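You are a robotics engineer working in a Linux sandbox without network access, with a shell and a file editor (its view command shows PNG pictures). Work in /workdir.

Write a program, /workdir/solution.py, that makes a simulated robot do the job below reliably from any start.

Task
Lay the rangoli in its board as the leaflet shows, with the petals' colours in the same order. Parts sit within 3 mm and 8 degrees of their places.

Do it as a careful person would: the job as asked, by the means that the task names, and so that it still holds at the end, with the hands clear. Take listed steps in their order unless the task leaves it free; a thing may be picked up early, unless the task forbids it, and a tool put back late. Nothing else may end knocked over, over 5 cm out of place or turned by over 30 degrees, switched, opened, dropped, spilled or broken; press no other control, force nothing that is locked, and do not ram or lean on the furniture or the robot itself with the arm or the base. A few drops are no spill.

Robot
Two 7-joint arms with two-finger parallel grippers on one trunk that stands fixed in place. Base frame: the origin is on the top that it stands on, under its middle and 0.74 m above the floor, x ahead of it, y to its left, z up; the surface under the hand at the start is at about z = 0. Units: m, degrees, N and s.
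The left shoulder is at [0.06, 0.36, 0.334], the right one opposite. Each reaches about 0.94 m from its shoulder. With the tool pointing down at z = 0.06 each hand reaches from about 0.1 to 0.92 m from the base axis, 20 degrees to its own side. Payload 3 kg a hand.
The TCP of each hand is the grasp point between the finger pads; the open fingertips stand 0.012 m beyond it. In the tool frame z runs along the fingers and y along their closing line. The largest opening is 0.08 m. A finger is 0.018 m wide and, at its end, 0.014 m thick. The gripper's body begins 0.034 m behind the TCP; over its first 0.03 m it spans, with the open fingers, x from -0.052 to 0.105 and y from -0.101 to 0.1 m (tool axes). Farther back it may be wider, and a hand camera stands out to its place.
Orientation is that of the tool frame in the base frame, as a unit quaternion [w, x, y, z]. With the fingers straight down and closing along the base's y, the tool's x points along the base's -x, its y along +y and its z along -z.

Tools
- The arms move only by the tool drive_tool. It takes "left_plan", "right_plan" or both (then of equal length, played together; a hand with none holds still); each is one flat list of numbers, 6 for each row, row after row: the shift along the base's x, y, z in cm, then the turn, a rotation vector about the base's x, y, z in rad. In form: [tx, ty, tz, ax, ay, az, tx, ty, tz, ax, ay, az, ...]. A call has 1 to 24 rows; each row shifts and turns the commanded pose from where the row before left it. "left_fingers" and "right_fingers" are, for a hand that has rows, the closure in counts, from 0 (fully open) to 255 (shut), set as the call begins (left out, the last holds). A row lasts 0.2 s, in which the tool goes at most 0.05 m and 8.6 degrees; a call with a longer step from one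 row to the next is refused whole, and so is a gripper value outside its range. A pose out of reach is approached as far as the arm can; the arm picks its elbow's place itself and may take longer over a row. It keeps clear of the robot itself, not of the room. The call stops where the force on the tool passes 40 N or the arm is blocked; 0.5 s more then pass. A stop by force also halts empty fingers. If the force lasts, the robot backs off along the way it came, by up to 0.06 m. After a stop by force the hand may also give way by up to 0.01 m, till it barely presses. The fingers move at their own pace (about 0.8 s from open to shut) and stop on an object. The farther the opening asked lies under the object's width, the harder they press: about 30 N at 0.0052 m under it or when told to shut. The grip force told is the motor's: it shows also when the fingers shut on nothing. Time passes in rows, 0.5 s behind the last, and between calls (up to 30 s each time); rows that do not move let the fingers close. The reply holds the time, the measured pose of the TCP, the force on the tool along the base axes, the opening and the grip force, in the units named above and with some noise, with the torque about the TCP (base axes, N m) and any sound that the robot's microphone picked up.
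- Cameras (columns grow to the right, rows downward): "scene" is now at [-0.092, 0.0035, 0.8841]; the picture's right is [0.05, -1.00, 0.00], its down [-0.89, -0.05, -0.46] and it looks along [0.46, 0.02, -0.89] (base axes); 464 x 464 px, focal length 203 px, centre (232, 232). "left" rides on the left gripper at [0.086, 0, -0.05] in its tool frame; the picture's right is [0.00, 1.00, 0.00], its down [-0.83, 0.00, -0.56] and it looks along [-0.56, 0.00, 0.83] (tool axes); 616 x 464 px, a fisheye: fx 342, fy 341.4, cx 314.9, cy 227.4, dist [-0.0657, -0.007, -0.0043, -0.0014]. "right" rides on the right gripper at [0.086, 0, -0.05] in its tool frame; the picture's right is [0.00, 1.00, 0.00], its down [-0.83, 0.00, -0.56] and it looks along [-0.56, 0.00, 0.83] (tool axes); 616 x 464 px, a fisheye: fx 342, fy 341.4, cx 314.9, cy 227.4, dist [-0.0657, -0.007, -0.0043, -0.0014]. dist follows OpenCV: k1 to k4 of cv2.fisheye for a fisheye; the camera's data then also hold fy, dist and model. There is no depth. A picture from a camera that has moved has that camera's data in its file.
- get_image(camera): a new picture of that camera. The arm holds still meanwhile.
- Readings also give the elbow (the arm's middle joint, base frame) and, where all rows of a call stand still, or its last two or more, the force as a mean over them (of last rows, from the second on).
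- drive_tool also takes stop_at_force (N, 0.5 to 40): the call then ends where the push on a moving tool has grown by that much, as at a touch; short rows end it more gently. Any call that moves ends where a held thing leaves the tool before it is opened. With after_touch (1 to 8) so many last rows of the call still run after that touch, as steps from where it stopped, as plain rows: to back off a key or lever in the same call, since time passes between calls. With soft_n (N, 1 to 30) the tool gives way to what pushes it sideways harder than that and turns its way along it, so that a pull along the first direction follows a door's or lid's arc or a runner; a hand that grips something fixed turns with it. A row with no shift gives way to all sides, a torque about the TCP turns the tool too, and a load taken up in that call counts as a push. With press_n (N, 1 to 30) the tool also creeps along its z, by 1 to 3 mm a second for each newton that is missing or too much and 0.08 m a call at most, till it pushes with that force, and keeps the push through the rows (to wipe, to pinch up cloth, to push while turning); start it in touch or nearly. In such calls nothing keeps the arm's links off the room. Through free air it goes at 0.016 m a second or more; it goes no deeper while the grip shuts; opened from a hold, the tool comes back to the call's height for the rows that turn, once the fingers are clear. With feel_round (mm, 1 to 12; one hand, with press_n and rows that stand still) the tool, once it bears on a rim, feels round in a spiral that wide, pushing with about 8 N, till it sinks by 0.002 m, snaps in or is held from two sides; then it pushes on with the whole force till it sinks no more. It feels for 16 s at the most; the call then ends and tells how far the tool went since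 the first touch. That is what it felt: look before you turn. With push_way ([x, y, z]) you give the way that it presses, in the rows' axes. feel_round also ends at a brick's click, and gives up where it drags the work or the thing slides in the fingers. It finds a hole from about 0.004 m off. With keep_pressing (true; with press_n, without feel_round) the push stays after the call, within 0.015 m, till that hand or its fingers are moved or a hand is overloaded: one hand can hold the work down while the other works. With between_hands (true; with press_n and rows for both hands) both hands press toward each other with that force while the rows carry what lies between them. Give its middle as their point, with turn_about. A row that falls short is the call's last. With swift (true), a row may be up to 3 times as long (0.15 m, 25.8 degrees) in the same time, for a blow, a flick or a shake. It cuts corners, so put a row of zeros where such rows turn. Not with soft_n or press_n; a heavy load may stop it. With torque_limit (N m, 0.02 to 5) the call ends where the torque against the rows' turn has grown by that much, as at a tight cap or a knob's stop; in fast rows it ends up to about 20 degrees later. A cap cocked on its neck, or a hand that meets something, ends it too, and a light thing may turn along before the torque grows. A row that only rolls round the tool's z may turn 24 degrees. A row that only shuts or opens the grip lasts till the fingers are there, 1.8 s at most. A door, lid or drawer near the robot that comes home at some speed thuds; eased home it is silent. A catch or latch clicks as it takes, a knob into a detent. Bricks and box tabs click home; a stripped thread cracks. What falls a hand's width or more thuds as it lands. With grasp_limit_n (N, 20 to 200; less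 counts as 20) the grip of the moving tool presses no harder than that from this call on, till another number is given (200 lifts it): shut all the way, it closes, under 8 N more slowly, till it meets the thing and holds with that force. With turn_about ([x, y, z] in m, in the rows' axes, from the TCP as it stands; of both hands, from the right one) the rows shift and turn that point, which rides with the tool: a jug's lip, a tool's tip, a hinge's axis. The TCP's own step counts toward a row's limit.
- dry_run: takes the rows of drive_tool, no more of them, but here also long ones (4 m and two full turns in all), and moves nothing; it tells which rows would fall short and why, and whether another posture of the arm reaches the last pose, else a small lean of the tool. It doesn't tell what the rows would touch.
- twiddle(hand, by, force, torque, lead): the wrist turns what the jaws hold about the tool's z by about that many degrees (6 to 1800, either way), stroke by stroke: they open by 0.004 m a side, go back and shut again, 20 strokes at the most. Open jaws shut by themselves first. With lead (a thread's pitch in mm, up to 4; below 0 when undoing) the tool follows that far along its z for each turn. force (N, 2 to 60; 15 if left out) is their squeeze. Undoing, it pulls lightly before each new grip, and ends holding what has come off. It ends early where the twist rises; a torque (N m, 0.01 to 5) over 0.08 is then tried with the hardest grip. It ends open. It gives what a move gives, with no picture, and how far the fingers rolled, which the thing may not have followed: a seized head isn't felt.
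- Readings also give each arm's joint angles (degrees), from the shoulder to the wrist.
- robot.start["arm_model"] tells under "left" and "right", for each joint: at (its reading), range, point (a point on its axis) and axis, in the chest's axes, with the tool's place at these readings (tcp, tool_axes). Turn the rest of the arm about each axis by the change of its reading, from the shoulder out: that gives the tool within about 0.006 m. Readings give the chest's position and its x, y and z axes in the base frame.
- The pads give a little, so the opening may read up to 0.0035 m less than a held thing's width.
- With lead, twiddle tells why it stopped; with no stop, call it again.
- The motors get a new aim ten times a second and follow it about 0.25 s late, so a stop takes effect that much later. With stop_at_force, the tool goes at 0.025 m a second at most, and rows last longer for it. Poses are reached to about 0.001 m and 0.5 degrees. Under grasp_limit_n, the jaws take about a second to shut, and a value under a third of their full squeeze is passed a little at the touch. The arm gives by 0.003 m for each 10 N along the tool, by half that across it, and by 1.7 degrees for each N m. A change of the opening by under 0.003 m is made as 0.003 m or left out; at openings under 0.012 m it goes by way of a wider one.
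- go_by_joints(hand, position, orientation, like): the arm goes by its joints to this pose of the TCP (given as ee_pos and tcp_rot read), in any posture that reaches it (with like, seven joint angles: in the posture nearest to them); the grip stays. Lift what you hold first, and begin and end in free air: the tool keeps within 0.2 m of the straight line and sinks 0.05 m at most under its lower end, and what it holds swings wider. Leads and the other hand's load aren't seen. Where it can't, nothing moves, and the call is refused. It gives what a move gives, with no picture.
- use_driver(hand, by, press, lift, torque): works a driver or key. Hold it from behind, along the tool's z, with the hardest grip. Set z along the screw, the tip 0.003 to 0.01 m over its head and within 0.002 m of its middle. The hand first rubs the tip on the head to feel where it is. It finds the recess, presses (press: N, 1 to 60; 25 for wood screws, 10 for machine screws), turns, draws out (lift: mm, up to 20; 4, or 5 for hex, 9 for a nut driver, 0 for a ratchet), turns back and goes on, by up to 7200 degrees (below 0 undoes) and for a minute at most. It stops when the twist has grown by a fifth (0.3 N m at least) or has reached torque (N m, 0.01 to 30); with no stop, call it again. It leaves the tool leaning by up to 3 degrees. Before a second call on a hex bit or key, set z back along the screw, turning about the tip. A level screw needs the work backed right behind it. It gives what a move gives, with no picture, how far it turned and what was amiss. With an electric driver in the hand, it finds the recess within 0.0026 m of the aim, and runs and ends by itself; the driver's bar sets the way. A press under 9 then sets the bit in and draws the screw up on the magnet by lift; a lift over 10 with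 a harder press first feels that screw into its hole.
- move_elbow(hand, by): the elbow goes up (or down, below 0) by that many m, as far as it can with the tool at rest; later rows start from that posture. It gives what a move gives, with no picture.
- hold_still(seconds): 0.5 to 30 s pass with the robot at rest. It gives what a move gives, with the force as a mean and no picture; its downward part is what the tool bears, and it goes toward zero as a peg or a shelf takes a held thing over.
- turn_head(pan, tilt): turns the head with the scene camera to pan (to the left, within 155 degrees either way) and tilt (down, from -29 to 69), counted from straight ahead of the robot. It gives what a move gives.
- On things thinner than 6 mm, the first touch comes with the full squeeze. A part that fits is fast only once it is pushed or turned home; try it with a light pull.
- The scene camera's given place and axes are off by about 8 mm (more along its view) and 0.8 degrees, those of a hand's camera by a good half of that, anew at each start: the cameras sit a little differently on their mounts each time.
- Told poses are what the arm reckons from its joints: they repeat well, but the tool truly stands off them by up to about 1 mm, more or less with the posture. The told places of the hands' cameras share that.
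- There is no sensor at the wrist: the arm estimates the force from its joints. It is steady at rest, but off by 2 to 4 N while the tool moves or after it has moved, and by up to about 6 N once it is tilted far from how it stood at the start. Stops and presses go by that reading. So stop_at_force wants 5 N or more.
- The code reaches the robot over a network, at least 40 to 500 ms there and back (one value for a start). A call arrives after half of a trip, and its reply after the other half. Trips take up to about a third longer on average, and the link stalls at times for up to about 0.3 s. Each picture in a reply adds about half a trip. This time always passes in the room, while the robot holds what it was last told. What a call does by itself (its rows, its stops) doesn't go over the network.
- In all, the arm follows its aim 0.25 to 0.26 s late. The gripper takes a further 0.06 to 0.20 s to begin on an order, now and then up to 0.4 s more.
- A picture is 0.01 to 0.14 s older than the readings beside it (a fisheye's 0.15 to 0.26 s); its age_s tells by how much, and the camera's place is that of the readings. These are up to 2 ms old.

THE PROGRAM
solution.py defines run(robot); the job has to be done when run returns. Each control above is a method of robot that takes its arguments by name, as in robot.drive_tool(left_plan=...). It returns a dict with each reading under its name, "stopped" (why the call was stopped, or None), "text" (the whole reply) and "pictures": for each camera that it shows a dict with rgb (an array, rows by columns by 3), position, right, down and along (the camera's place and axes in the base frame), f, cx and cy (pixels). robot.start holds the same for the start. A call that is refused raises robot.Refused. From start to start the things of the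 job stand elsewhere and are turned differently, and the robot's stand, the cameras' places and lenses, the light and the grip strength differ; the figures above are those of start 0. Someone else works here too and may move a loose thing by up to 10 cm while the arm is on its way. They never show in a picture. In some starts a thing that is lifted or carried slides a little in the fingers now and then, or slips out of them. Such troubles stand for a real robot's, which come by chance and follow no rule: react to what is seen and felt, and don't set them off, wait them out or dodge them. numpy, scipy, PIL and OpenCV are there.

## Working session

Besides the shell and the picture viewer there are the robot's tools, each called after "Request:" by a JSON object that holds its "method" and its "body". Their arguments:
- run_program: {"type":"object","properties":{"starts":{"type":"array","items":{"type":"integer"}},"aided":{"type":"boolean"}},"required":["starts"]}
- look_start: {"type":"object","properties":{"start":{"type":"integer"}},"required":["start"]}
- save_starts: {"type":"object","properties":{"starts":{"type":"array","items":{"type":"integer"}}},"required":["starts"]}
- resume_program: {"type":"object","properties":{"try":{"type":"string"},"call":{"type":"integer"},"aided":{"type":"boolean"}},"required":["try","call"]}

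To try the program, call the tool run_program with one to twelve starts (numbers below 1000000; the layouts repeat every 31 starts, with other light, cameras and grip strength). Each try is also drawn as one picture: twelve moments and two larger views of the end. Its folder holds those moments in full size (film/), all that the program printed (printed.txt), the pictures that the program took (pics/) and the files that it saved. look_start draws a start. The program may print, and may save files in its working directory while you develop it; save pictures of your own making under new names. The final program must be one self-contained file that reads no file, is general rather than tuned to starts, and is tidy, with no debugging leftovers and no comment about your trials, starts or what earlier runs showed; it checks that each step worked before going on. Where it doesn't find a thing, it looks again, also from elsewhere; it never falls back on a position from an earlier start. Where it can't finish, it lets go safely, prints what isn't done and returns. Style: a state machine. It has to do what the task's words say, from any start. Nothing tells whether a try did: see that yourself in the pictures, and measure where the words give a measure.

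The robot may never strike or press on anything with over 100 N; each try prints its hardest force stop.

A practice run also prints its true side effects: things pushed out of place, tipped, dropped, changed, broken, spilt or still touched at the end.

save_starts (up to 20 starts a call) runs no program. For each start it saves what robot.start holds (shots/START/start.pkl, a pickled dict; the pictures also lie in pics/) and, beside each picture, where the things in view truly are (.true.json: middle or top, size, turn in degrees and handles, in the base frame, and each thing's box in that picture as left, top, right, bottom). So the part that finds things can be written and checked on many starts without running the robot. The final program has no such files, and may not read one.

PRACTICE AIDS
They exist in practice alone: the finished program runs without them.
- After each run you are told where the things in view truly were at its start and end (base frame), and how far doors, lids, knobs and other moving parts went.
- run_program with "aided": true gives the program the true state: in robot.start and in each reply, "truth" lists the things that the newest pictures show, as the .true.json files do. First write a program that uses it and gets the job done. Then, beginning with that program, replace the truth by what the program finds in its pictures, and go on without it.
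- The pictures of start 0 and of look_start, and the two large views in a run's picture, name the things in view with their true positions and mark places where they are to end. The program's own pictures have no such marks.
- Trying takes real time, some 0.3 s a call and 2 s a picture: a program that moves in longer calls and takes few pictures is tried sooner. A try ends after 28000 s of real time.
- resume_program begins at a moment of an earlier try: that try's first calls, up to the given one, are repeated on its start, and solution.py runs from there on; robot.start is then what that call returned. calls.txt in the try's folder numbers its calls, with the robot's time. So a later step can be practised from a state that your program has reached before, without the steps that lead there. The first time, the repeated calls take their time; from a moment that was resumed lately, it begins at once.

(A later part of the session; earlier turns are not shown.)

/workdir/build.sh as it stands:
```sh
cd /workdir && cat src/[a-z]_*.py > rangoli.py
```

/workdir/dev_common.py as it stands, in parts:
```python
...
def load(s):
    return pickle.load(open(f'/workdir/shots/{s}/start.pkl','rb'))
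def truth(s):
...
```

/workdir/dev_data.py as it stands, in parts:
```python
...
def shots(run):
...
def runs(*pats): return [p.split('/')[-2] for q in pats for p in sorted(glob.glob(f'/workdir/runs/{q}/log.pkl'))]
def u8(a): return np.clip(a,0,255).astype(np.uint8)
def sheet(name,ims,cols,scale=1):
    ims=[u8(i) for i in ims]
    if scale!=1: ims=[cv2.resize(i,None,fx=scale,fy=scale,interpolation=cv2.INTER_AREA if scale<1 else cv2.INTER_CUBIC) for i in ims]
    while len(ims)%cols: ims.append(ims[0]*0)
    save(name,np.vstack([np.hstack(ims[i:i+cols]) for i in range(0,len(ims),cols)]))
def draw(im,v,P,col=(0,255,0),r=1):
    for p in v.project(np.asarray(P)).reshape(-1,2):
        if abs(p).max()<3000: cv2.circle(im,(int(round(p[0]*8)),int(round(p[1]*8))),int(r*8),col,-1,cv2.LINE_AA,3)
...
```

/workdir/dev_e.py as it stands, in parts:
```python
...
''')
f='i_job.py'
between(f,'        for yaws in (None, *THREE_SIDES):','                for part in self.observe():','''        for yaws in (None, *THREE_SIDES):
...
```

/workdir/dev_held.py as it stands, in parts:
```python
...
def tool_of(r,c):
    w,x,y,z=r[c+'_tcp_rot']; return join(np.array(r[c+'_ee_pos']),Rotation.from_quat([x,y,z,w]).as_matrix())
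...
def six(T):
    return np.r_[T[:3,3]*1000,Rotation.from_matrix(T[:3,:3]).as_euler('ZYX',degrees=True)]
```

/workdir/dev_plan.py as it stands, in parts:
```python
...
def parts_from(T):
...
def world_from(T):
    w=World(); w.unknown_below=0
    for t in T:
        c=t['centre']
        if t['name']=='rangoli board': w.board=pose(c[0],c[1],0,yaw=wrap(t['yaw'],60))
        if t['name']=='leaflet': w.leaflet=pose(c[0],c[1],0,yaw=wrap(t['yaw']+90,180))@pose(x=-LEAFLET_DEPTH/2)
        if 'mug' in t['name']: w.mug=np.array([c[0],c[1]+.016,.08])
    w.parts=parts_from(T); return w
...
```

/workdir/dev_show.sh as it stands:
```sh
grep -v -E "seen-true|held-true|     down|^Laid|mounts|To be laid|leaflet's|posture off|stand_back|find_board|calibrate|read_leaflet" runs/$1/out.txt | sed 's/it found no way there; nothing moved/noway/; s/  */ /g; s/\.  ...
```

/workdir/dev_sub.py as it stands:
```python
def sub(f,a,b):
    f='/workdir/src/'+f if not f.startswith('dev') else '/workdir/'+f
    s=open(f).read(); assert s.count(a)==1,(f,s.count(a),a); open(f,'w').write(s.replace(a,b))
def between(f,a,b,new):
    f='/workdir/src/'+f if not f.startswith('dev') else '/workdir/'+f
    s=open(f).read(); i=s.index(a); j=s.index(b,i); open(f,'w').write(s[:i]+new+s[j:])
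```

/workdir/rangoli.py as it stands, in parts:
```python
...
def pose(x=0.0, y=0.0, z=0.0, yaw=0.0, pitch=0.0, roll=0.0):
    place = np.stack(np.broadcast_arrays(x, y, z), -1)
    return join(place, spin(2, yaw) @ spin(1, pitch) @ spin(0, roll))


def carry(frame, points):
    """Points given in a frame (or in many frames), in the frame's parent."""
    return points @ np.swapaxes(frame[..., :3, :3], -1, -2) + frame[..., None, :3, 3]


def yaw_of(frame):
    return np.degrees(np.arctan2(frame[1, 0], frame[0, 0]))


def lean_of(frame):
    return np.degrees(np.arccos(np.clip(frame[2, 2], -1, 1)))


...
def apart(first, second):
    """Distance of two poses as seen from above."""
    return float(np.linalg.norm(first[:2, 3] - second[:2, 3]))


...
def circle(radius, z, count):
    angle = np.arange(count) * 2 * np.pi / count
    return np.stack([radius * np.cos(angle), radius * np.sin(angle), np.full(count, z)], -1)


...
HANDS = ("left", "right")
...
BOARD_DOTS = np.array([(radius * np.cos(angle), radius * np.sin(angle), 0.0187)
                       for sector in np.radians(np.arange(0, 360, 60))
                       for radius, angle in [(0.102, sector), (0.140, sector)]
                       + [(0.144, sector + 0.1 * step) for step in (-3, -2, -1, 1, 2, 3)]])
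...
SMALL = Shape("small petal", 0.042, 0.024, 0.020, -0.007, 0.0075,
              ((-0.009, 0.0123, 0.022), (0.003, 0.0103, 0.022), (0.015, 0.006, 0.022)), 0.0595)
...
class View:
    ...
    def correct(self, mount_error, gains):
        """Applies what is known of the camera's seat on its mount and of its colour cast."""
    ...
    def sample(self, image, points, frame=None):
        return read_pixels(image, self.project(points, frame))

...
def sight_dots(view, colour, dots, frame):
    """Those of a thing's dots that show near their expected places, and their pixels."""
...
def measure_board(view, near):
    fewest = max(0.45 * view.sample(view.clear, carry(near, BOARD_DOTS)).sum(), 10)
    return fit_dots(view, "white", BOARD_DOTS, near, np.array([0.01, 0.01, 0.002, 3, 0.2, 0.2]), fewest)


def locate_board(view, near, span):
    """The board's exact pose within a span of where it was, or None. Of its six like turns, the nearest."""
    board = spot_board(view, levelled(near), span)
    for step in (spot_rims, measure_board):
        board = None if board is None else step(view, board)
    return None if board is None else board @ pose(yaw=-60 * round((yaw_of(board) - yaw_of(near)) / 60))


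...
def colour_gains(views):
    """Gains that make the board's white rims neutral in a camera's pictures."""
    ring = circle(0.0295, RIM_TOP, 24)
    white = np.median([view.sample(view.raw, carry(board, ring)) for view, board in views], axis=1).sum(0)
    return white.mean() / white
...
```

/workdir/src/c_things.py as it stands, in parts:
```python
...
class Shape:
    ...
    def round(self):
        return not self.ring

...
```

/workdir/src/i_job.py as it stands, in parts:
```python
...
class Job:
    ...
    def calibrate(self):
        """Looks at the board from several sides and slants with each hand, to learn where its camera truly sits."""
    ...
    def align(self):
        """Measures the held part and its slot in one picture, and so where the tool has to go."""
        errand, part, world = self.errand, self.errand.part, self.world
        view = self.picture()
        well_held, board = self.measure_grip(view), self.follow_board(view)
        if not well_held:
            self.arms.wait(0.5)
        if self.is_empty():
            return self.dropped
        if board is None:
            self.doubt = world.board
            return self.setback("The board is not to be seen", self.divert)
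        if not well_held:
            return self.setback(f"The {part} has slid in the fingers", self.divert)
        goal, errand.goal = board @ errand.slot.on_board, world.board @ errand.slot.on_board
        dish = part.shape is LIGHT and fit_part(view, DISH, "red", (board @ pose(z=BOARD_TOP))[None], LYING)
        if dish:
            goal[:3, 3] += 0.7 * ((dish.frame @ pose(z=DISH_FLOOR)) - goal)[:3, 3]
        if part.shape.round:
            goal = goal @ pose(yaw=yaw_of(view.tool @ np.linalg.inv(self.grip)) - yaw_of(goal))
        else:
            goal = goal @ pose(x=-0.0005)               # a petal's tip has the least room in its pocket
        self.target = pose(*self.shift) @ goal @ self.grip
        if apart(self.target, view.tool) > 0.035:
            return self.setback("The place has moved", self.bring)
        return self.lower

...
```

```bash
cd /workdir && for s in 54 48 52 43 5 17; do echo "== $s"; sh dev_show.sh 026_start$s | grep -v -E "^\[[0-9]+\] [0-9]+s (red|white|green|yellow|blue|pink|orange)"; grep -E "mounts" runs/026_start$s/out.txt; done; grep -h "seen-true" runs/026_start54/out.txt
```

```text
== 54
[30] 53s survey
 mug [0.677 0.287 0.081] bare 259 parts 14
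 REFUSED go_by_joints right [ 0.355 -0.527 0.08 ] [-28 4 9 163 76 7 -92.] noway
 REFUSED go_by_joints right [ 0.516 -0.273 0.086] [ 22 16 -18 145 -73 4 -163.] noway
The white tea light has been set aside for a better grip
 REFUSED go_by_joints right [ 0.322 -0.298 0.1 ] [-26 13 46 149 156 -23 -48.] noway
 REFUSED go_by_joints right [ 0.322 -0.298 0.1 ] [-26 13 46 149 156 -23 -48.] noway
 REFUSED go_by_joints right [ 0.276 -0.215 0.1 ] [ 80 9 -22 157 141 -19 -54.] noway
The board is not to be seen
[214] 413s divert
 REFUSED go_by_joints right [0.329 0.044 0.1 ] [100 19 -39 140 -7 26 100.] noway
 REFUSED go_by_joints right [ 0.367 -0.016 0.11 ] [ 88 14 -28 149 66 3 24.] noway
The yellow small petal has been set aside for a better grip
[225] 433s search
 STOPPED drive_tool stopped in row 14 (right hand): the force on the tool changed by as much as
The green small petal has been set aside for a better grip
 REFUSED go_by_joints left [ 0.417 -0.063 0.09 ] [ 67 24 -20 131 -72 9 -136.] noway
 REFUSED go_by_joints left [ 0.316 -0.287 0.095] [ 63 41 4 97 28 38 -67.] noway
 REFUSED go_by_joints left [ 0.365 -0.185 0.102] [ 40 31 23 119 76 14 -94.] noway
The pink large petal has been set aside for a better grip
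[393] 734s inspect
[400] 745s finish
The rangoli is laid
clock 801.1 calls 403 setbacks 5 749s
     mounts [array([-1.3,  3.5,  0.4]), array([-2.4, -1.7, -5.6])] board [ 0.323 -0.244]
== 48
[29] 42s survey
 mug [0.675 0.285 0.081] bare 265 parts 14
 STOPPED drive_tool stopped in row 11 (right hand): the force on the tool changed by as much as
 REFUSED go_by_joints right [ 0.435 -0.483 0.096] [-25 7 -3 162 -45 -4 -55.] noway
 STOPPED drive_tool stopped in row 11 (right hand): the force on the tool changed by as much as
 REFUSED go_by_joints right [ 0.317 -0.223 0.1 ] [-86 37 90 166 -48 38 -97.] noway
 REFUSED go_by_joints right [ 0.317 -0.223 0.1 ] [-86 37 90 166 -48 38 -97.] noway
 REFUSED go_by_joints right [ 0.317 -0.223 0.1 ] [-86 37 90 166 -48 38 -97.] noway
 REFUSED go_by_joints right [ 0.317 -0.223 0.1 ] [-86 37 90 166 -48 38 -97.] noway
 REFUSED go_by_joints right [ 0.269 -0.253 0.084] [ -63 -19 90 164 40 55 -153.] noway
 REFUSED go_by_joints right [ 0.269 -0.253 0.084] [ -63 -19 90 164 40 55 -153.] noway
The green small petal has been set aside for a better grip
 REFUSED go_by_joints right [ 0.317 -0.278 0.1 ] [ -21 13 45 149 157 -23 -164.] noway
 REFUSED go_by_joints right [ 0.317 -0.278 0.1 ] [ -21 13 45 149 157 -23 -164.] noway
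The yellow small petal has been set aside for a better grip
The pink large petal has been set aside for a better grip
[345] 565s inspect
[351] 575s finish
The rangoli is laid
clock 579.1 calls 354 setbacks 3 578s
     mounts [array([ 2.5, -0.9,  2.6]), array([-1.4,  0.2,  1. ])] board [ 0.364 -0.251]
== 52
[29] 49s survey
 mug [0.677 0.437 0.081] bare 252 parts 14
 REFUSED go_by_joints right [ 0.458 -0.346 0.095] [ 10 8 -17 156 -76 3 -11.] noway
 REFUSED go_by_joints right [ 0.412 -0.072 0.1 ] [ 53 11 -14 154 -8 -0 18.] noway
 REFUSED go_by_joints right [ 0.434 -0.219 0.079] [ 31 13 -23 157 -60 -9 3.] noway
 REFUSED go_by_joints right [ 0.435 -0.511 0.084] [-28 9 11 155 59 11 -66.] noway
 STOPPED drive_tool stopped in row 14 (right hand): the force on the tool changed by as much as
The green small petal has been set aside for a better grip
 STOPPED drive_tool stopped in row 11 (left hand): the force on the tool changed by as much as 
The pink large petal has caught on something
 SLID [-0.6 0.2 0.1] [-0.2 4 0.5]
 STOPPED drive_tool stopped in row 11 (left hand): the force on the tool changed by as much as 
The orange large petal has caught on something
The blue large petal has been set aside for a better grip
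[359] 650s inspect
[363] 658s finish
The rangoli is laid
clock 713.8 calls 366 setbacks 4 660s
     mounts [array([-0.5, -3.5,  1.1]), array([-0.6, -3.6, -9.8])] board [ 0.365 -0.098]
== 43
[29] 45s survey
 mug None bare 236 parts 14
 STOPPED drive_tool stopped in row 11 (left hand): the force on the tool changed by as much as 
 REFUSED go_by_joints right [ 0.498 -0.283 0.084] [ 23 14 -20 148 -73 4 82.] noway
The green small petal has been set aside for a better grip
The green small petal has to be taken in another way
The green small petal has been set aside for a better grip
The orange large petal has been set aside for a better grip
The pink large petal has been set aside for a better grip
[359] 590s inspect
[363] 596s finish
The rangoli is laid
clock 611.9 calls 366 setbacks 5 599s
     mounts [array([  4.7,   7. , -11.2]), array([ 1.3, -3. , -5.7])] board [0.342 0.018]
== 5
[29] 44s survey
 mug [0.676 0.286 0.081] bare 255 parts 14
 STOPPED drive_tool stopped in row 3 (right hand): the held thing left the tool; the commanded 
[62] 111s dropped
The red lamp dish has slipped out of the fingers
[64] 112s search
 STOPPED drive_tool stopped in row 11 (right hand): the force on the tool changed by as much as
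 STOPPED go_by_joints stopped (right hand): the held thing left the tool; the commanded pose is n
[166] 285s dropped
The yellow small petal has slipped out of the fingers
[168] 286s search
 TRUE [('small yellow petal', [0.357, -0.496, 0.011], 90)] FIT []
[176] 305s examine
The yellow small petal has tumbled
 TRUE [('small yellow petal', [0.357, -0.496, 0.011], 90)] FIT [('yellow small petal', [0.357, -0.496, 0.012], 83)]
 width 0.0408
The yellow small petal has been set aside for a better grip
[195] 345s search
 REFUSED go_by_joints right [ 0.317 -0.224 0.1 ] [-86 37 89 166 -49 39 -97.] noway
 REFUSED go_by_joints right [ 0.317 -0.224 0.1 ] [-86 37 89 166 -49 39 -97.] noway
 REFUSED go_by_joints right [ 0.317 -0.224 0.1 ] [ -50 -38 86 164 68 57 -176.] noway
 REFUSED go_by_joints right [ 0.309 -0.231 0.103] [ -68 0 88 158 18 52 -137.] noway
 REFUSED go_by_joints right [ 0.316 -0.636 0.058] [-97 21 31 152 -99 2 -10.] noway
 REFUSED go_by_joints right [ 0.318 -0.278 0.1 ] [ -91 35 95 165 -55 52 -152.] noway
 REFUSED go_by_joints right [ 0.318 -0.278 0.1 ] [ -91 35 95 165 -55 52 -152.] noway
 REFUSED go_by_joints right [ 0.318 -0.278 0.1 ] [ -91 35 95 165 -55 52 -152.] noway
 REFUSED go_by_joints right [ 0.318 -0.278 0.1 ] [ -91 35 95 165 -55 52 -152.] noway
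 SLID [-0.3 -0.1 -0 ] [-5.8 1.4 0.4]
 STOPPED drive_tool stopped in row 11 (left hand): the force on the tool changed by as much as 
The pink large petal has caught on something
 SLID [-1.4 0.1 -2.1] [0.3 4.1 0 ]
[347] 594s inspect
[357] 608s finish
The rangoli is laid
clock 618.9 calls 360 setbacks 4 611s
     mounts [array([-1.3, -2. ,  6.5]), array([ 0. ,  5.6, -9.1])] board [ 0.365 -0.251]
== 17
[29] 46s survey
 mug [0.676 0.284 0.081] bare 258 parts 14
 REFUSED go_by_joints right [ 0.436 -0.483 0.097] [-28 7 -0 162 -44 -4 -55.] noway
 REFUSED go_by_joints right [ 0.362 -0.155 0.089] [ 41 5 -17 163 -59 3 -84.] noway
The yellow small petal has been set aside for a better grip
The green small petal has been set aside for a better grip
 REFUSED go_by_joints right [ 0.318 -0.277 0.1 ] [ -22 13 47 149 155 -24 -163.] noway
 REFUSED go_by_joints right [ 0.318 -0.277 0.1 ] [ -22 13 47 149 155 -24 -163.] noway
The yellow small petal has to be taken in another way
The yellow small petal has been set aside for a better grip
 STOPPED drive_tool stopped in row 11 (left hand): the force on the tool changed by as much as 
The pink large petal has caught on something
The pink large petal has been set aside for a better grip
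[367] 625s inspect
[373] 637s finish
The rangoli is laid
clock 638.2 calls 376 setbacks 6 639s
     mounts [array([ 0.4, -0. , -7.6]), array([3.1, 6.1, 5.1])] board [ 0.365 -0.25 ]
     seen-true [-1.3  3.3  0. ] 
     seen-true [-0.2  0.2  0. ] 
     seen-true [ 0.1 -1.5  0. ] 
     seen-true [-0.3 -0.4  0. ] -0.7
     seen-true [-1.6 -0.8  0. ] -0.3
     seen-true [-1.3  0.9  0. ] -0.4
     seen-true [-1.5 -0.5  0. ] -1.2
     seen-true [-1.5 -1.   0. ] -0.8
     seen-true [ 0.5 -0.2  0. ] 0.0
     seen-true [-0.3 -0.4  0. ] -0.7
     seen-true [ 0.3 -0.4  0. ] -0.2
     seen-true [0.9 0.1 0. ] 0.3
     seen-true [-0.3 -0.4  0. ] 0.2
     seen-true [ 0.9 -0.3  0. ] 0.0
     seen-true [-0.1  0.   0. ] -0.5
     seen-true [0.7 0.2 0. ] 0.4
     seen-true [ 0.1 -0.3  0. ] -0.4
     seen-true [ 0.1 -0.5  0. ] -0.4
```

```bash
cd /workdir && cat dev_catch.py; for s in 52 5 17; do echo == $s; grep -B5 -A4 "caught" runs/026_start$s/out.txt | cut -c1-200; done; echo; grep -B6 -A3 "not to be seen" runs/026_start54/out.txt | cut -c1-220
```

```text
from dev_held import *
np.set_printoptions(precision=1,suppress=True,linewidth=200,sign=' ',floatmode='fixed')
for run in runs(*sys.argv[1:]):
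    L=pickle.load(open(f'runs/{run}/log.pkl','rb')); tr=None
    for i,(n,kw,r) in enumerate(L):
        if isinstance(r,dict) and r.get('truth'): t=r['truth']; tr=(t['things'] if isinstance(t,dict) else t)
        if n=='drive_tool' and r['tag']=='lower' and 'stop_at_force' in kw:
            h=[h for h in HANDS if h+'_plan' in kw][0]; a=tool_of(L[i-1][2],h); b=tool_of(r,h)
            plan=np.reshape(kw[h+'_plan'],(-1,6)).sum(0); short=(b[2,3]-a[2,3])*1000-plan[2]*10
            if short>1.5 and b[2,3]>.03:
                p=min(parts_from(tr),key=lambda q:np.linalg.norm((q.frame-b)[:3,3]))
                print(run[4:],i,h[0],p,'tilt',round(180-lean_of(b)),'short %.1f z %.1f'%(short,b[2,3]*1000),r[h+'_contact_force'],(r['stopped'] or '')[11:17])
== 52
Laid: the green small petal at -120 degrees
[237] 417s pink large petal [0.474 0.118] left -> pink large petal at 150 degrees tilt 0 [  30.   19.   -0.  140.    0.   21. -115.]
     seen-true [ 0.2 -0.3  0. ] 0.4
     held-true [-0.9 -0.1 -0.4] 1.0 lean 0.4 target-nominal [ 0.7  0.1 -0. ]
   STOPPED drive_tool stopped in row 11 (left hand): the force on the tool changed by as much as 
The pink large petal has caught on something
     down [-0.6 -0.3 62.4] [0.4, -2.1, 0.4]
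     held-true [-0.2 -0.8  2.3] 0.4 lean 4.2 target-nominal [0.2 1.1 0.1]
     SLID [-0.6  0.2  0.1] [-0.2  4.   0.5]
     down [ 0.5 -0.3  0.7] [-0.9, -2.0, 5.4]
--
Laid: the orange large petal at 30 degrees
[273] 489s orange large petal [0.13  0.022] left -> orange large petal at -150 degrees tilt 0 [ 77.   5.  -1. 165.   0.  10. -80.]
     seen-true [-0.8 -0.8  0. ] 0.2
     held-true [-1.4 -0.6 -0.3] 0.9 lean 0.3 target-nominal [-0.   0.8  0.2]
   STOPPED drive_tool stopped in row 11 (left hand): the force on the tool changed by as much as 
The orange large petal has caught on something
     down [-0.6 -0.7 62.8] [0.8, -1.5, -0.3]
     held-true [-1.5 -0.5  0.5] 1.0 lean 0.8 target-nominal [-0.3  1.1  0.4]
     down [ 0.  -0.4  0.3] [1.3, -1.0, 0.2]
Laid: the orange large petal at -150 degrees
== 5
Laid: the blue large petal at 90 degrees
[280] 487s pink large petal [0.576 0.077] left -> pink large petal at 150 degrees tilt 0 [ 28.  30.  -1. 119.   1.  31. -68.]
     seen-true [-0.4 -0.7  0. ] 0.8
     held-true [-0.2 -0.6 -0.2] 0.1 lean 0.2 target-nominal [ 1.3 -0.4  0.9]
   STOPPED drive_tool stopped in row 11 (left hand): the force on the tool changed by as much as 
The pink large petal has caught on something
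     down [-0.6 -0.7 63.6] [1.8, 1.1, -2.1]
     held-true [-0.2 -1.3  2.4] -0.1 lean 4.3 target-nominal [ 0.6  0.7 -0.2]
     SLID [-1.4  0.1 -2.1] [0.3 4.1 0. ]
     down [ 0.5 -0.7 -0.2] [0.6, -1.0, 0.5]
== 17
Laid: the yellow small petal at 180 degrees
[258] 437s pink large petal [ 0.539 -0.007] left -> pink large petal at 150 degrees tilt 0 [ 37.  32.   0. 116.  -0.  32. -44.]
     seen-true [1.1 0.6 0. ] 0.2
     held-true [ 0.3 -0.3  0.2] -0.2 lean 0.4 target-nominal [ 0.8 -1.5  0.2]
   STOPPED drive_tool stopped in row 11 (left hand): the force on the tool changed by as much as 
The pink large petal has caught on something
     down [-0.4  2.3 63.7] [1.5, -1.1, -1.9]
     held-true [ 0.4 -0.2  0.2] -0.6 lean 1.5 target-nominal [ 0.2 -0.8 -0.1]
     down [-0.1 -0.2  0.5] [-0.7, 0.9, 0.8]
Laid: the pink large petal at 150 degrees

     held-true [-2.1  0.6  0.2] 0.3 lean 0.4 target-nominal [-2.4 -1.1  0.8]
     down [-0.1 -0.2 -0.2] [2.2, -0.6, -0.2]
Laid: the yellow small petal at -60 degrees
[204] 393s yellow small petal [ 0.467 -0.463] right -> yellow small petal at 180 degrees tilt 15 [-30.  15.  14. 159.   0.  -8. -15.]
     seen-true [-1.5 -1.   0. ] -0.8
   REFUSED go_by_joints right [ 0.276 -0.215  0.1  ] [ 80.   9. -22. 157. 141. -19. -54.] it found no way there; nothing moved
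The board is not to be seen
     held-true [-1.3 -1.8  0.6] -0.7 lean 0.7 target-nominal [-0.6 -0.   0.7]
[214] 413s divert
   REFUSED go_by_joints right [0.329 0.044 0.1  ] [100.  19. -39. 140.  -7.  26. 100.] it found no way there; nothing moved
```

```bash
cd /workdir && cat dev_held.py | head -60; cat dev_plan.py | head -50; python - <<'EOF'
import pickle
L=pickle.load(open('/workdir/runs/026_start52/log.pkl','rb'))
for n,(name,kw,r) in enumerate(L):
    if isinstance(r,dict) and r.get('tag')=='align' and name=='get_image':
        T=r['truth']; print(n,T if n<60 else ''); 
EOF
```

```text
from dev_data import *
import os
def tool_of(r,c):
    w,x,y,z=r[c+'_tcp_rot']; return join(np.array(r[c+'_ee_pos']),Rotation.from_quat([x,y,z,w]).as_matrix())
def mounted(run):
    V=shots(run); s=int(run.split('start')[1]); w=world_from(truth(s%31 if not os.path.exists(f'shots/{s}') else s)); f=f'runs/{run}/mount3.pkl'
    if not os.path.exists(f):
        M={}
        for h in HANDS:
            seen=[(v,b) for v in V if v.hand==h and v.tag in('calibrate','board') and (b:=locate_board(v,w.board,.05)) is not None]
            M[h]=calibrate(seen,w.board)[0],colour_gains(seen)
        pickle.dump(M,open(f,'wb'))
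    M=pickle.load(open(f,'rb'))
    for v in V:
        if v.hand: v.correct(*M[v.hand])
    return w,V
def records(run):
    """(approach view, grasp view, first align view, part seen at the approach, true part at grasp, true part at align)"""
    w,V=mounted(run); out=[]
    for k,v in enumerate(V):
        if v.tag=='align' and V[k-1].tag=='grasp':
            a,g=V[k-2],V[k-1]
            near=lambda x:min(parts_from(x.truth),key=lambda q:np.linalg.norm((q.frame-x.tool)[:3,3]))
            p=min(parts_from(a.truth),key=lambda p:apart(p.frame,g.tool))
            if p.frame[2,3]>.005: continue
            fit=fit_standing(a,w,p.shape,p.colour,p.frame,.004,12)
            if fit: out.append((a,g,v,fit,near(g),near(v),p))
    return w,out
def six(T):
    return np.r_[T[:3,3]*1000,Rotation.from_matrix(T[:3,:3]).as_euler('ZYX',degrees=True)]
import sys,time
from dev_common import truth,load
from rangoli import *
np.set_printoptions(precision=3,suppress=True,linewidth=200)
LAYING_ORDER=(DISH,LIGHT,SMALL,LARGE)
def parts_from(T):
    out=[]
    for t in T:
        n=t['name']; c=t['centre']
        if 'petal' in n: sh=LARGE if 'large' in n else SMALL; col=n.split()[1]
        elif 'dish' in n: sh,col=DISH,'red'
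        elif 'light' in n: sh,col=LIGHT,'white'
        else: continue
        out.append(Part(sh,col,pose(c[0],c[1],t['foot_top_z'][0],yaw=t['yaw'])))
    return out
def world_from(T):
    w=World(); w.unknown_below=0
    for t in T:
        c=t['centre']
        if t['name']=='rangoli board': w.board=pose(c[0],c[1],0,yaw=wrap(t['yaw'],60))
        if t['name']=='leaflet': w.leaflet=pose(c[0],c[1],0,yaw=wrap(t['yaw']+90,180))@pose(x=-LEAFLET_DEPTH/2)
        if 'mug' in t['name']: w.mug=np.array([c[0],c[1]+.016,.08])
    w.parts=parts_from(T); return w
def slots_std():
    S=[Slot(DISH,'red',pose(z=BOARD_TOP)),Slot(LIGHT,'white',pose(z=BOARD_TOP+DISH_FLOOR))]
    for k in range(6): S.append(Slot(SMALL,['green','yellow'][k%2],pose(yaw=-60*k)@pose(x=SMALL.ring,z=BOARD_TOP)))
    for k in range(6): S.append(Slot(LARGE,['orange','pink','blue'][k%3],pose(yaw=30-60*k)@pose(x=LARGE.ring,z=BOARD_TOP)))
    return S
if __name__=='__main__':
  print(tool_pose('right',PARKED))
  for s in map(int,sys.argv[1:]):
    w=world_from(truth(s)); S=slots_std(); done=[]; w.mug=w.mug if w.mug is not None else np.array([.68,w.board[1,3]+.53,.08]); J={h:PARKED.copy() for h in HANDS}; P=Planner(w,lambda h:J[h],lambda h,T:column_gap(T,hand_balls(.04))>.006); hand='right'
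    spots=grid(np.arange(.1,.66,.02),np.arange(-.7,.7,.02)); spots=spots[np.linalg.norm(spots-w.board[:2,3],axis=1)<.38]; log=[]; t0=time.time()
    for sh in LAYING_ORDER:
        while True:
            todo=[p for p in w.parts if p.shape is sh and p not in done]
            if not todo: break
            es=[e for p in todo if (e:=P.laying(p,S,hand))]
            if not es or min(e.cost for e in es)>7.5:
                es+=[e for p in ([min(es,key=lambda e:e.cost).part] if es else todo) if (e:=P.shifting(p,S,spots))]
            if not es:
                print('  STUCK',[(str(p),p.frame[:2,3],round(yaw_of(p.frame))) for p in todo]); w.parts=[p for p in w.parts if p not in todo]; break
            e=min(es,key=lambda e:e.cost)
            if e.hand!=hand: J[hand]=PARKED.copy()
            hand=e.hand
            r1=P.route(hand,e.pick_joints,e.pick.opening); J[hand]=e.pick_joints
            q,_=P.hover(hand,e.part,e.pick.grip,e.goal)
            b=e.part.balls(); b[:,:3]=carry(np.linalg.inv(e.pick.grip.on_part),b[:,:3])
            w.parts.remove(e.part); r2=P.route(hand,q,e.pick.grip.width,b); w.parts.append(e.part)
            zmax=0
75 
95 
114 
128 
147 
161 
186 
230 
245 
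251 
267 
281 
287 
301 
320 
353 
```

```bash
cd /workdir && cat dev_data.py | head -40; cat > dev_off.py <<'EOF'
from dev_held import *
np.set_printoptions(precision=1,suppress=True,linewidth=200,sign=' ',floatmode='fixed')
rows=[]
for run in runs(*sys.argv[1:]):
    if not os.path.exists(f'runs/{run}/log.pkl'): continue
    L=pickle.load(open(f'runs/{run}/log.pkl','rb')); tr=None; board=None; last=None
    for i,(n,kw,r) in enumerate(L):
        if not isinstance(r,dict): continue
        if r.get('truth'):
            t=r['truth']; tr=(t['things'] if isinstance(t,dict) else t)
            for t in tr:
                if t['name']=='rangoli board': board=pose(*t['centre'][:2],0,t['yaw'])
            if n=='get_image' and r.get('tag')=='align':
                h=kw['camera']; T=tool_of(r,h); ps=parts_from(tr)
                p=min(ps,key=lambda q:np.linalg.norm((q.frame-T)[:3,3])) if ps else None
                last=(p,np.linalg.inv(T)@p.frame) if p and np.linalg.norm((p.frame-T)[:3,3])<.04 else None
        if n=='drive_tool' and r['tag']=='lower' and 'stop_at_force' in kw and last and board is not None:
            h=[h for h in HANDS if h+'_plan' in kw][0]; a=tool_of(L[i-1][2],h); b=tool_of(r,h)
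            plan=np.reshape(kw[h+'_plan'],(-1,6)).sum(0); short=(b[2,3]-a[2,3])*1000-plan[2]*10
            p,g=last; last=None
            if p.shape.round: continue
            f=a@g; first=0 if p.shape is SMALL else 30
            slots=[board@pose(yaw=k)@pose(x=p.shape.ring) for k in range(0,360,30)]
            s=min(slots,key=lambda s:apart(s,f)); o=np.linalg.inv(s)@f
            if apart(s,f)>.008: continue
            rows.append((run,i,h[0],p.shape.name[:5],round(180-lean_of(b)),o[0,3]*1e3,o[1,3]*1e3,yaw_of(o),short))
pickle.dump(rows,open('/tmp/off.pkl','wb'))
for sh in('large','small'):
    R=[r for r in rows if r[3]==sh]; A=np.array([r[5:] for r in R])
    print(sh,len(R),'mean',A.mean(0),'sd',A.std(0))
    for lo in np.arange(-3,3,.5):
        m=(A[:,0]>=lo)&(A[:,0]<lo+.5)
        if m.any(): print('  x %.1f..%.1f'%(lo,lo+.5),m.sum(),'caught',(A[m,3]>1.5).sum())
    for r in R:
        if r[-1]>1.5: print('   ',r[:5],np.array(r[5:]))
EOF
OMP_NUM_THREADS=1 python dev_off.py 01 02 2>&1 | tail -60
```

```text
import pickle,glob,sys
from dev_plan import *
from dev_common import save
def shots(run):
    L=pickle.load(open(f'/workdir/runs/{run}/log.pkl','rb')); last=L[0][2]; out=[]
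    for i,(n,kw,r) in enumerate(L):
        if n=='get_image':
            c=kw['camera']; p=r['pictures'][c]
            if c in HANDS:
                w,x,y,z=last[c+'_tcp_rot']; T=join(np.array(last[c+'_ee_pos']),Rotation.from_quat([x,y,z,w]).as_matrix())
                v=View(p,c,T,last[c+'_width'])
            else: v=View(p)
            v.tag=r.get('tag'); t=r.get('truth'); v.truth=(t['things'] if isinstance(t,dict) else t) or []; v.i=i; v.run=run; v.width=last.get(c+'_width'); out.append(v)
        if isinstance(r,dict) and 'left_ee_pos' in r: last=r
    return out
def runs(*pats): return [p.split('/')[-2] for q in pats for p in sorted(glob.glob(f'/workdir/runs/{q}/log.pkl'))]
def u8(a): return np.clip(a,0,255).astype(np.uint8)
def sheet(name,ims,cols,scale=1):
    ims=[u8(i) for i in ims]
    if scale!=1: ims=[cv2.resize(i,None,fx=scale,fy=scale,interpolation=cv2.INTER_AREA if scale<1 else cv2.INTER_CUBIC) for i in ims]
    while len(ims)%cols: ims.append(ims[0]*0)
    save(name,np.vstack([np.hstack(ims[i:i+cols]) for i in range(0,len(ims),cols)]))
def draw(im,v,P,col=(0,255,0),r=1):
    for p in v.project(np.asarray(P)).reshape(-1,2):
        if abs(p).max()<3000: cv2.circle(im,(int(round(p[0]*8)),int(round(p[1]*8))),int(r*8),col,-1,cv2.LINE_AA,3)
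def calibrated(r):
    """views of a run with mount errors from all board-like views, true board yaw convention"""
    import os
    V=shots(r); s=int(r.split('start')[1]); w=world_from(truth(s)); f=f'/workdir/runs/{r}/mount.pkl'
    if not os.path.exists(f):
        M={}
        for h in HANDS:
            seen=[]
            for v in V:
                if v.hand==h and v.tag in('board','hover','final') and len(seen)<9 and np.linalg.norm(v.place[:2]-w.board[:2,3])<.25:
                    b=spot_rims(v,w.board); b=b if b is None else measure_board(v,b)
                    if b is not None: seen.append((v,b@pose(yaw=-60*round((yaw_of(b)-yaw_of(w.board))/60))))
            M[h]=calibrate(seen,w.board)[0],colour_gains(seen[:3])
        pickle.dump(M,open(f,'wb'))
    M=pickle.load(open(f,'rb'))
/workdir/dev_off.py:30: RuntimeWarning: Mean of empty slice.
  print(sh,len(R),'mean',A.mean(0),'sd',A.std(0))
numpy/_core/_methods.py:144: RuntimeWarning: invalid value encountered in scalar divide
  ret = ret.dtype.type(ret / rcount)
numpy/_core/_methods.py:222: RuntimeWarning: Degrees of freedom <= 0 for slice
  ret = _var(a, axis=axis, dtype=dtype, out=out, ddof=ddof,
numpy/_core/_methods.py:180: RuntimeWarning: invalid value encountered in divide
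  arrmean = um.true_divide(arrmean, div, out=arrmean,
numpy/_core/_methods.py:214: RuntimeWarning: invalid value encountered in scalar divide
  ret = ret.dtype.type(ret / rcount)
large 0 mean nan sd nan
Traceback (most recent call last):
  File "/workdir/dev_off.py", line 32, in <module>
    m=(A[:,0]>=lo)&(A[:,0]<lo+.5)
       ~^^^^^
IndexError: too many indices for array: array is 1-dimensional, but 2 were indexed
```

```bash
cd /workdir && ls runs/*/log.pkl | sed 's/_start.*//' | uniq -c; OMP_NUM_THREADS=1 python dev_off.py '01*' '02*' 2>&1 | tail -80
```

```text
      1 runs/004
      1 runs/005
      1 runs/008
      1 runs/009
      1 runs/010
      6 runs/011
      3 runs/012
      6 runs/013
     12 runs/015
     12 runs/016
     12 runs/017
      8 runs/018
      4 runs/021
      8 runs/022
      6 runs/023
      8 runs/024
      6 runs/026
Traceback (most recent call last):
  File "/workdir/dev_off.py", line 14, in <module>
    h=kw['camera']; T=tool_of(r,h); ps=parts_from(tr)
                      ~~~~~~~^^^^^
  File "/workdir/dev_held.py", line 4, in tool_of
    w,x,y,z=r[c+'_tcp_rot']; return join(np.array(r[c+'_ee_pos']),Rotation.from_quat([x,y,z,w]).as_matrix())
            ~^^^^^^^^^^^^^^
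KeyError: 'left_tcp_rot'
```

```bash
cd /workdir && python - <<'EOF'
from dev_sub import *
sub('dev_off.py',"T=tool_of(r,h); ps","T=tool_of(told,h); ps")
sub('dev_off.py',"        if r.get('truth'):","        if 'left_tcp_rot' in r: told=r\n        if r.get('truth'):")
EOF
OMP_NUM_THREADS=1 python dev_off.py '01*' '02*' 2>&1 | tail -80
```

```text
  x -1.0..-0.5 82 caught 5
  x -0.5..0.0 112 caught 7
  x 0.0..0.5 117 caught 14
  x 0.5..1.0 72 caught 13
  x 1.0..1.5 36 caught 12
  x 1.5..2.0 13 caught 10
  x 2.0..2.5 6 caught 3
  x 2.5..3.0 2 caught 2
    ('012_start18', 215, 'r', 'small', 1) [ 1.7 -0.4 -1.9  2.0]
    ('012_start18', 221, 'r', 'small', 3) [ 1.2 -0.6 -2.8  3.3]
    ('012_start18', 246, 'l', 'small', 1) [ 1.6 -0.1  0.7  4.0]
    ('012_start18', 252, 'l', 'small', 5) [ 1.9  0.7  1.3  3.3]
    ('012_start18', 279, 'l', 'small', 1) [ 2.2 -0.2 -2.0  3.6]
    ('012_start18', 285, 'l', 'small', 2) [ 1.5 -0.4 -1.9  3.7]
    ('013_start18', 150, 'r', 'small', 15) [ 0.4 -0.5  0.9  3.4]
    ('013_start18', 156, 'r', 'small', 18) [ 1.0 -0.6  0.2  2.0]
    ('013_start18', 262, 'r', 'small', 1) [ 7.2 -1.6 -4.5 13.5]
    ('013_start18', 268, 'r', 'small', 6) [ 0.2  0.8 -1.4  4.1]
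    ('013_start25', 143, 'r', 'small', 1) [ 0.2 -0.7 -1.1  1.7]
    ('015_start17', 102, 'r', 'small', 1) [ 1.7  0.2 -0.4  1.5]
    ('015_start17', 107, 'r', 'small', 2) [ 1.5 -0.6 -0.5  2.1]
    ('015_start17', 283, 'l', 'small', 0) [ 0.4  0.2  0.0  2.6]
    ('015_start18', 256, 'l', 'small', 2) [ 0.5 -0.6 -5.4  2.6]
    ('015_start18', 279, 'l', 'small', 1) [ 0.3 -1.2 -5.3  3.0]
    ('015_start18', 301, 'l', 'small', 2) [ 0.4 -1.5 -5.9  2.2]
    ('015_start18', 340, 'r', 'small', 15) [ 1.3 -0.7  0.1  3.5]
    ('015_start18', 346, 'r', 'small', 17) [ 0.4 -0.5 -1.4  2.7]
    ('015_start23', 244, 'r', 'small', 20) [-3.2 -0.7  3.5  2.7]
    ('015_start23', 250, 'r', 'small', 19) [-4.1 -1.5  3.5  5.3]
    ('015_start23', 314, 'l', 'small', 0) [-0.6 -1.3 -5.2  3.5]
    ('015_start23', 319, 'l', 'small', 0) [-0.7 -0.7 -4.7  3.6]
    ('015_start23', 340, 'l', 'small', 1) [ 0.2 -0.0 -3.6  2.0]
    ('015_start23', 345, 'l', 'small', 6) [-0.9 -1.0 -8.6  2.8]
    ('015_start23', 366, 'l', 'small', 1) [-0.2 -0.8 -3.0  4.9]
    ('015_start23', 372, 'l', 'small', 2) [ 0.6 -1.9 -4.6  3.0]
    ('015_start23', 393, 'l', 'small', 2) [ 0.7 -0.4 -3.8  3.8]
    ('015_start23', 416, 'l', 'small', 1) [ 0.6 -0.4 -3.8  4.4]
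    ('015_start23', 422, 'l', 'small', 3) [ 0.6 -1.8 -5.4  7.3]
    ('015_start23', 443, 'l', 'small', 1) [ 1.0  0.1 -4.0  4.6]
    ('015_start23', 466, 'l', 'small', 1) [ 0.7 -0.1 -2.9  4.3]
    ('015_start23', 472, 'l', 'small', 2) [ 1.1 -1.3 -4.0  3.2]
    ('015_start23', 510, 'l', 'small', 1) [ 1.0 -0.5 -4.2  2.3]
    ('015_start23', 532, 'l', 'small', 1) [-0.6 -0.3 -3.6  3.9]
    ('015_start23', 538, 'l', 'small', 4) [ 0.2 -1.2 -2.5  2.9]
    ('015_start23', 558, 'l', 'small', 1) [-0.2 -0.2 -3.4  4.1]
    ('015_start23', 581, 'l', 'small', 1) [ 0.5 -1.3 -3.7  5.3]
    ('015_start25', 196, 'r', 'small', 3) [ 0.6 -0.2 -0.1  3.4]
    ('015_start28', 238, 'l', 'small', 14) [ 1.5  1.4 -1.0  4.9]
    ('015_start28', 267, 'r', 'small', 2) [  1.9   3.6  15.3   8.1]
    ('015_start28', 273, 'r', 'small', 0) [  2.2   5.2  17.2   9.3]
    ('015_start28', 311, 'r', 'small', 2) [ 1.4  1.3  7.5  5.8]
    ('015_start28', 351, 'r', 'small', 2) [  2.9   3.8  13.9   8.4]
    ('015_start28', 357, 'r', 'small', 1) [  2.8   2.4  11.6   5.6]
    ('015_start28', 446, 'r', 'small', 1) [ 0.8  1.5  6.6  3.3]
    ('015_start28', 537, 'r', 'small', 2) [ 1.1  1.3  7.2  3.1]
    ('015_start4', 130, 'l', 'small', 1) [ 1.2  0.4  0.0  4.1]
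    ('015_start4', 136, 'l', 'small', 1) [ 2.3  0.1 -2.5  4.2]
    ('015_start4', 300, 'r', 'small', 1) [ 1.4  0.2  3.3  4.7]
    ('015_start4', 306, 'r', 'small', 3) [ 1.3  1.4  4.2  4.2]
    ('015_start4', 327, 'r', 'small', 0) [ 0.7 -0.8  0.5  4.6]
    ('015_start4', 350, 'r', 'small', 1) [ 1.6  0.6  4.9  2.8]
    ('015_start5', 189, 'r', 'small', 14) [ 0.8 -0.1  0.4  2.1]
    ('016_start10', 226, 'l', 'small', 1) [ 0.8  0.7  0.5  2.6]
    ('017_start14', 113, 'l', 'small', 3) [ 1.3  1.0  4.9  4.9]
    ('017_start14', 134, 'l', 'small', 0) [ 1.2 -0.2 -1.0  2.2]
    ('017_start22', 138, 'l', 'small', 0) [ 1.8  0.6  0.1  1.7]
    ('017_start30', 193, 'r', 'small', 0) [-0.0  0.2  0.2  2.2]
    ('017_start30', 229, 'r', 'small', 15) [-1.3  1.0 -0.8  3.2]
    ('018_start0', 195, 'l', 'small', 1) [-0.4 -0.4  0.1 25.0]
    ('018_start0', 201, 'l', 'small', 0) [-0.4  0.2  0.5 24.5]
    ('018_start0', 207, 'l', 'small', 2) [-0.9  0.2 -0.5 24.9]
    ('018_start19', 162, 'l', 'small', 0) [-0.1 -1.0  0.0 17.6]
    ('018_start19', 168, 'l', 'small', 1) [ 0.3 -0.5 -0.6 16.8]
    ('018_start19', 174, 'l', 'small', 0) [-0.3  0.1 -0.4 16.6]
    ('021_start34', 118, 'r', 'small', 0) [ 0.3 -0.7 -0.4  2.8]
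    ('021_start58', 170, 'l', 'small', 0) [ 0.5  0.2 -0.4  4.1]
    ('022_start13', 154, 'r', 'small', 1) [-1.0 -0.1 -0.0  4.5]
    ('022_start15', 156, 'r', 'small', 1) [-2.1  0.7  0.0 20.5]
    ('023_start14', 177, 'l', 'small', 1) [ 0.1 -0.3 -0.5  4.2]
    ('023_start7', 120, 'r', 'small', 0) [ 0.2 -1.3 -0.4  3.0]
```

```bash
cd /workdir && OMP_NUM_THREADS=1 python dev_off.py '016*' '017*' '018*' '02*' 2>&1 | awk '/^small/{s=1} {if(!s || $1!~/^\(/) print}' | head -70
```

```text
large 293 mean [-0.1 -0.1 -0.0  0.7] sd [ 0.8  0.8  0.5  2.9]
  x -2.5..-2.0 3 caught 3
  x -2.0..-1.5 8 caught 2
  x -1.5..-1.0 17 caught 5
  x -1.0..-0.5 60 caught 2
  x -0.5..0.0 67 caught 4
  x 0.0..0.5 75 caught 0
  x 0.5..1.0 36 caught 2
  x 1.0..1.5 23 caught 1
  x 1.5..2.0 3 caught 0
  x 2.0..2.5 1 caught 0
    ('016_start10', 248, 'l', 'large', 0) [-0.3 -1.0  0.6  2.6]
    ('017_start22', 181, 'l', 'large', 0) [ 0.5  0.2  0.6  4.0]
    ('017_start29', 213, 'r', 'large', 0) [-0.2  0.0 -0.5  3.8]
    ('017_start29', 219, 'r', 'large', 2) [-1.2 -0.8 -0.1  3.2]
    ('018_start19', 240, 'r', 'large', 0) [ 1.1 -1.6 -0.6 24.4]
    ('018_start19', 246, 'r', 'large', 2) [-2.4 -0.3 -0.5 23.4]
    ('018_start19', 252, 'r', 'large', 5) [-2.1  0.0  0.3 22.3]
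    ('022_start11', 186, 'l', 'large', 1) [-0.1  1.7  0.1 18.1]
    ('022_start4', 236, 'l', 'large', 5) [-1.6  0.1  0.1  9.6]
    ('022_start4', 242, 'l', 'large', 5) [-0.8  0.4 -0.1  1.6]
    ('022_start4', 281, 'r', 'large', 15) [ 0.7 -0.2 -0.0  4.3]
    ('022_start4', 287, 'r', 'large', 15) [-1.2 -0.3  0.4 15.1]
    ('022_start4', 293, 'r', 'large', 15) [-1.0  0.5 -0.5 13.8]
    ('023_start7', 372, 'l', 'large', 0) [-0.3 -1.4 -0.4  3.1]
    ('024_start2', 465, 'l', 'large', 1) [-0.9  1.3  0.5  1.6]
    ('026_start17', 269, 'l', 'large', 0) [-1.3 -1.1  0.1  3.5]
    ('026_start5', 295, 'l', 'large', 0) [-2.1 -0.1 -0.3  3.3]
    ('026_start52', 248, 'l', 'large', 0) [-1.7 -0.4 -0.9  3.2]
    ('026_start52', 284, 'l', 'large', 0) [-1.2 -0.4 -1.0  3.7]
small 330 mean [-0.1 -0.1 -0.1  0.7] sd [ 0.7  0.6  0.6  3.1]
  x -2.5..-2.0 3 caught 1
  x -2.0..-1.5 8 caught 0
  x -1.5..-1.0 20 caught 2
  x -1.0..-0.5 69 caught 1
  x -0.5..0.0 86 caught 5
  x 0.0..0.5 78 caught 5
  x 0.5..1.0 43 caught 1
  x 1.0..1.5 18 caught 2
  x 1.5..2.0 3 caught 1
  x 2.0..2.5 2 caught 0
```

```bash
cd /workdir && python - <<'EOF'
from dev_sub import *
sub('i_job.py','''        else:
            goal = goal @ pose(x=-0.0005)               # a petal's tip has the least room in its pocket
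''','''        elif part.shape is SMALL:
            goal = goal @ pose(x=-0.0005)               # its tip has the least room in the pocket
''')
EOF
sh build.sh; cat > /tmp/t1.py <<'EOF'
import sys; sys.path.insert(0,'/workdir')
from dev_held import *
V=shots('026_start54'); w=world_from(truth(54%31))
M={}
for h in HANDS:
    seen=[(v,b) for v in V if v.hand==h and v.tag=='calibrate' and (b:=locate_board(v,w.board,.05)) is not None]
    m,b=calibrate(seen,w.board); M[h]=m,colour_gains(seen); print(h,len(seen),six(m),six(b))
for v in V:
    if v.hand: v.correct(*M[v.hand])
v=[v for v in V if v.tag=='align' and v.i<=214][-1]
print(v.i, v.sample(v.clear,carry(b,BOARD_DOTS)).sum())
d,p=sight_dots(v,'white',BOARD_DOTS,b); print(len(d))
im=u8(v.raw).copy(); im[v.clear==0]//=2
draw(im,v,carry(b,BOARD_DOTS),(0,255,0),1.5)
for q in p: cv2.circle(im,q.round().astype(int),6,(0,255,255),1)
sheet('miss',[im],1,1.5)
for v in V:
    if v.tag=='align':
        d,p=sight_dots(v,'white',BOARD_DOTS,b); print(v.i,v.hand,v.sample(v.clear,carry(b,BOARD_DOTS)).sum(),len(d),measure_board(v,b) is not None)
EOF
OMP_NUM_THREADS=1 python /tmp/t1.py; grep -n "def save" -A4 dev_common.py
```

```text
left 4 [-1.268  3.533  0.448 -0.5   -0.133 -0.097] [ 323.299 -245.506   -0.052   29.285    0.       0.   ]
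right 4 [-2.402 -1.724 -5.614  0.161  0.318  0.319] [ 322.986 -243.505   -0.25    28.83     0.       0.   ]
214 40
16
13:def save(name,rgb):
14-    cv2.imwrite('/workdir/pics/'+name,cv2.cvtColor(np.ascontiguousarray(rgb),cv2.COLOR_RGB2BGR))
15-def project(cam,P):
16-    P=np.asarray(P,float)
17-    d=P-np.asarray(cam['position'])Traceback (most recent call last):
  File "/tmp/t1.py", line 16, in <module>
    sheet('miss',[im],1,1.5)
    ~~~~~^^^^^^^^^^^^^^^^^^^
  File "/workdir/dev_data.py", line 22, in sheet
    save(name,np.vstack([np.hstack(ims[i:i+cols]) for i in range(0,len(ims),cols)]))
    ~~~~^^^^^^^^^^^^^^^^^^^^^^^^^^^^^^^^^^^^^^^^^^^^^^^^^^^^^^^^^^^^^^^^^^^^^^^^^^^^
  File "/workdir/dev_common.py", line 14, in save
    cv2.imwrite('/workdir/pics/'+name,cv2.cvtColor(np.ascontiguousarray(rgb),cv2.COLOR_RGB2BGR))
    ~~~~~~~~~~~^^^^^^^^^^^^^^^^^^^^^^^^^^^^^^^^^^^^^^^^^^^^^^^^^^^^^^^^^^^^^^^^^^^^^^^^^^^^^^^^^
cv2.error: OpenCV(4.12.0) /io/opencv/modules/imgcodecs/src/loadsave.cpp:1051: error: (-2:Unspecified error) could not find a writer for the specified extension in function 'imwrite_'
```

```bash
cd /workdir && sed -i "s/'miss'/'miss.png'/" /tmp/t1.py && OMP_NUM_THREADS=1 python /tmp/t1.py
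```

```text
left 4 [-1.268  3.533  0.448 -0.5   -0.133 -0.097] [ 323.299 -245.506   -0.052   29.285    0.       0.   ]
right 4 [-2.402 -1.724 -5.614  0.161  0.318  0.319] [ 322.986 -243.505   -0.25    28.83     0.       0.   ]
214 40
16
102 right 32 24 True
135 left 31 26 True
152 right 24 21 True
166 right 33 30 True
180 right 34 29 True
198 right 24 21 True
214 right 40 16 False
238 left 44 43 True
273 left 23 19 True
291 left 40 40 True
305 left 40 39 True
319 left 23 21 True
339 left 23 22 True
360 left 23 22 True
387 left 23 23 True
```

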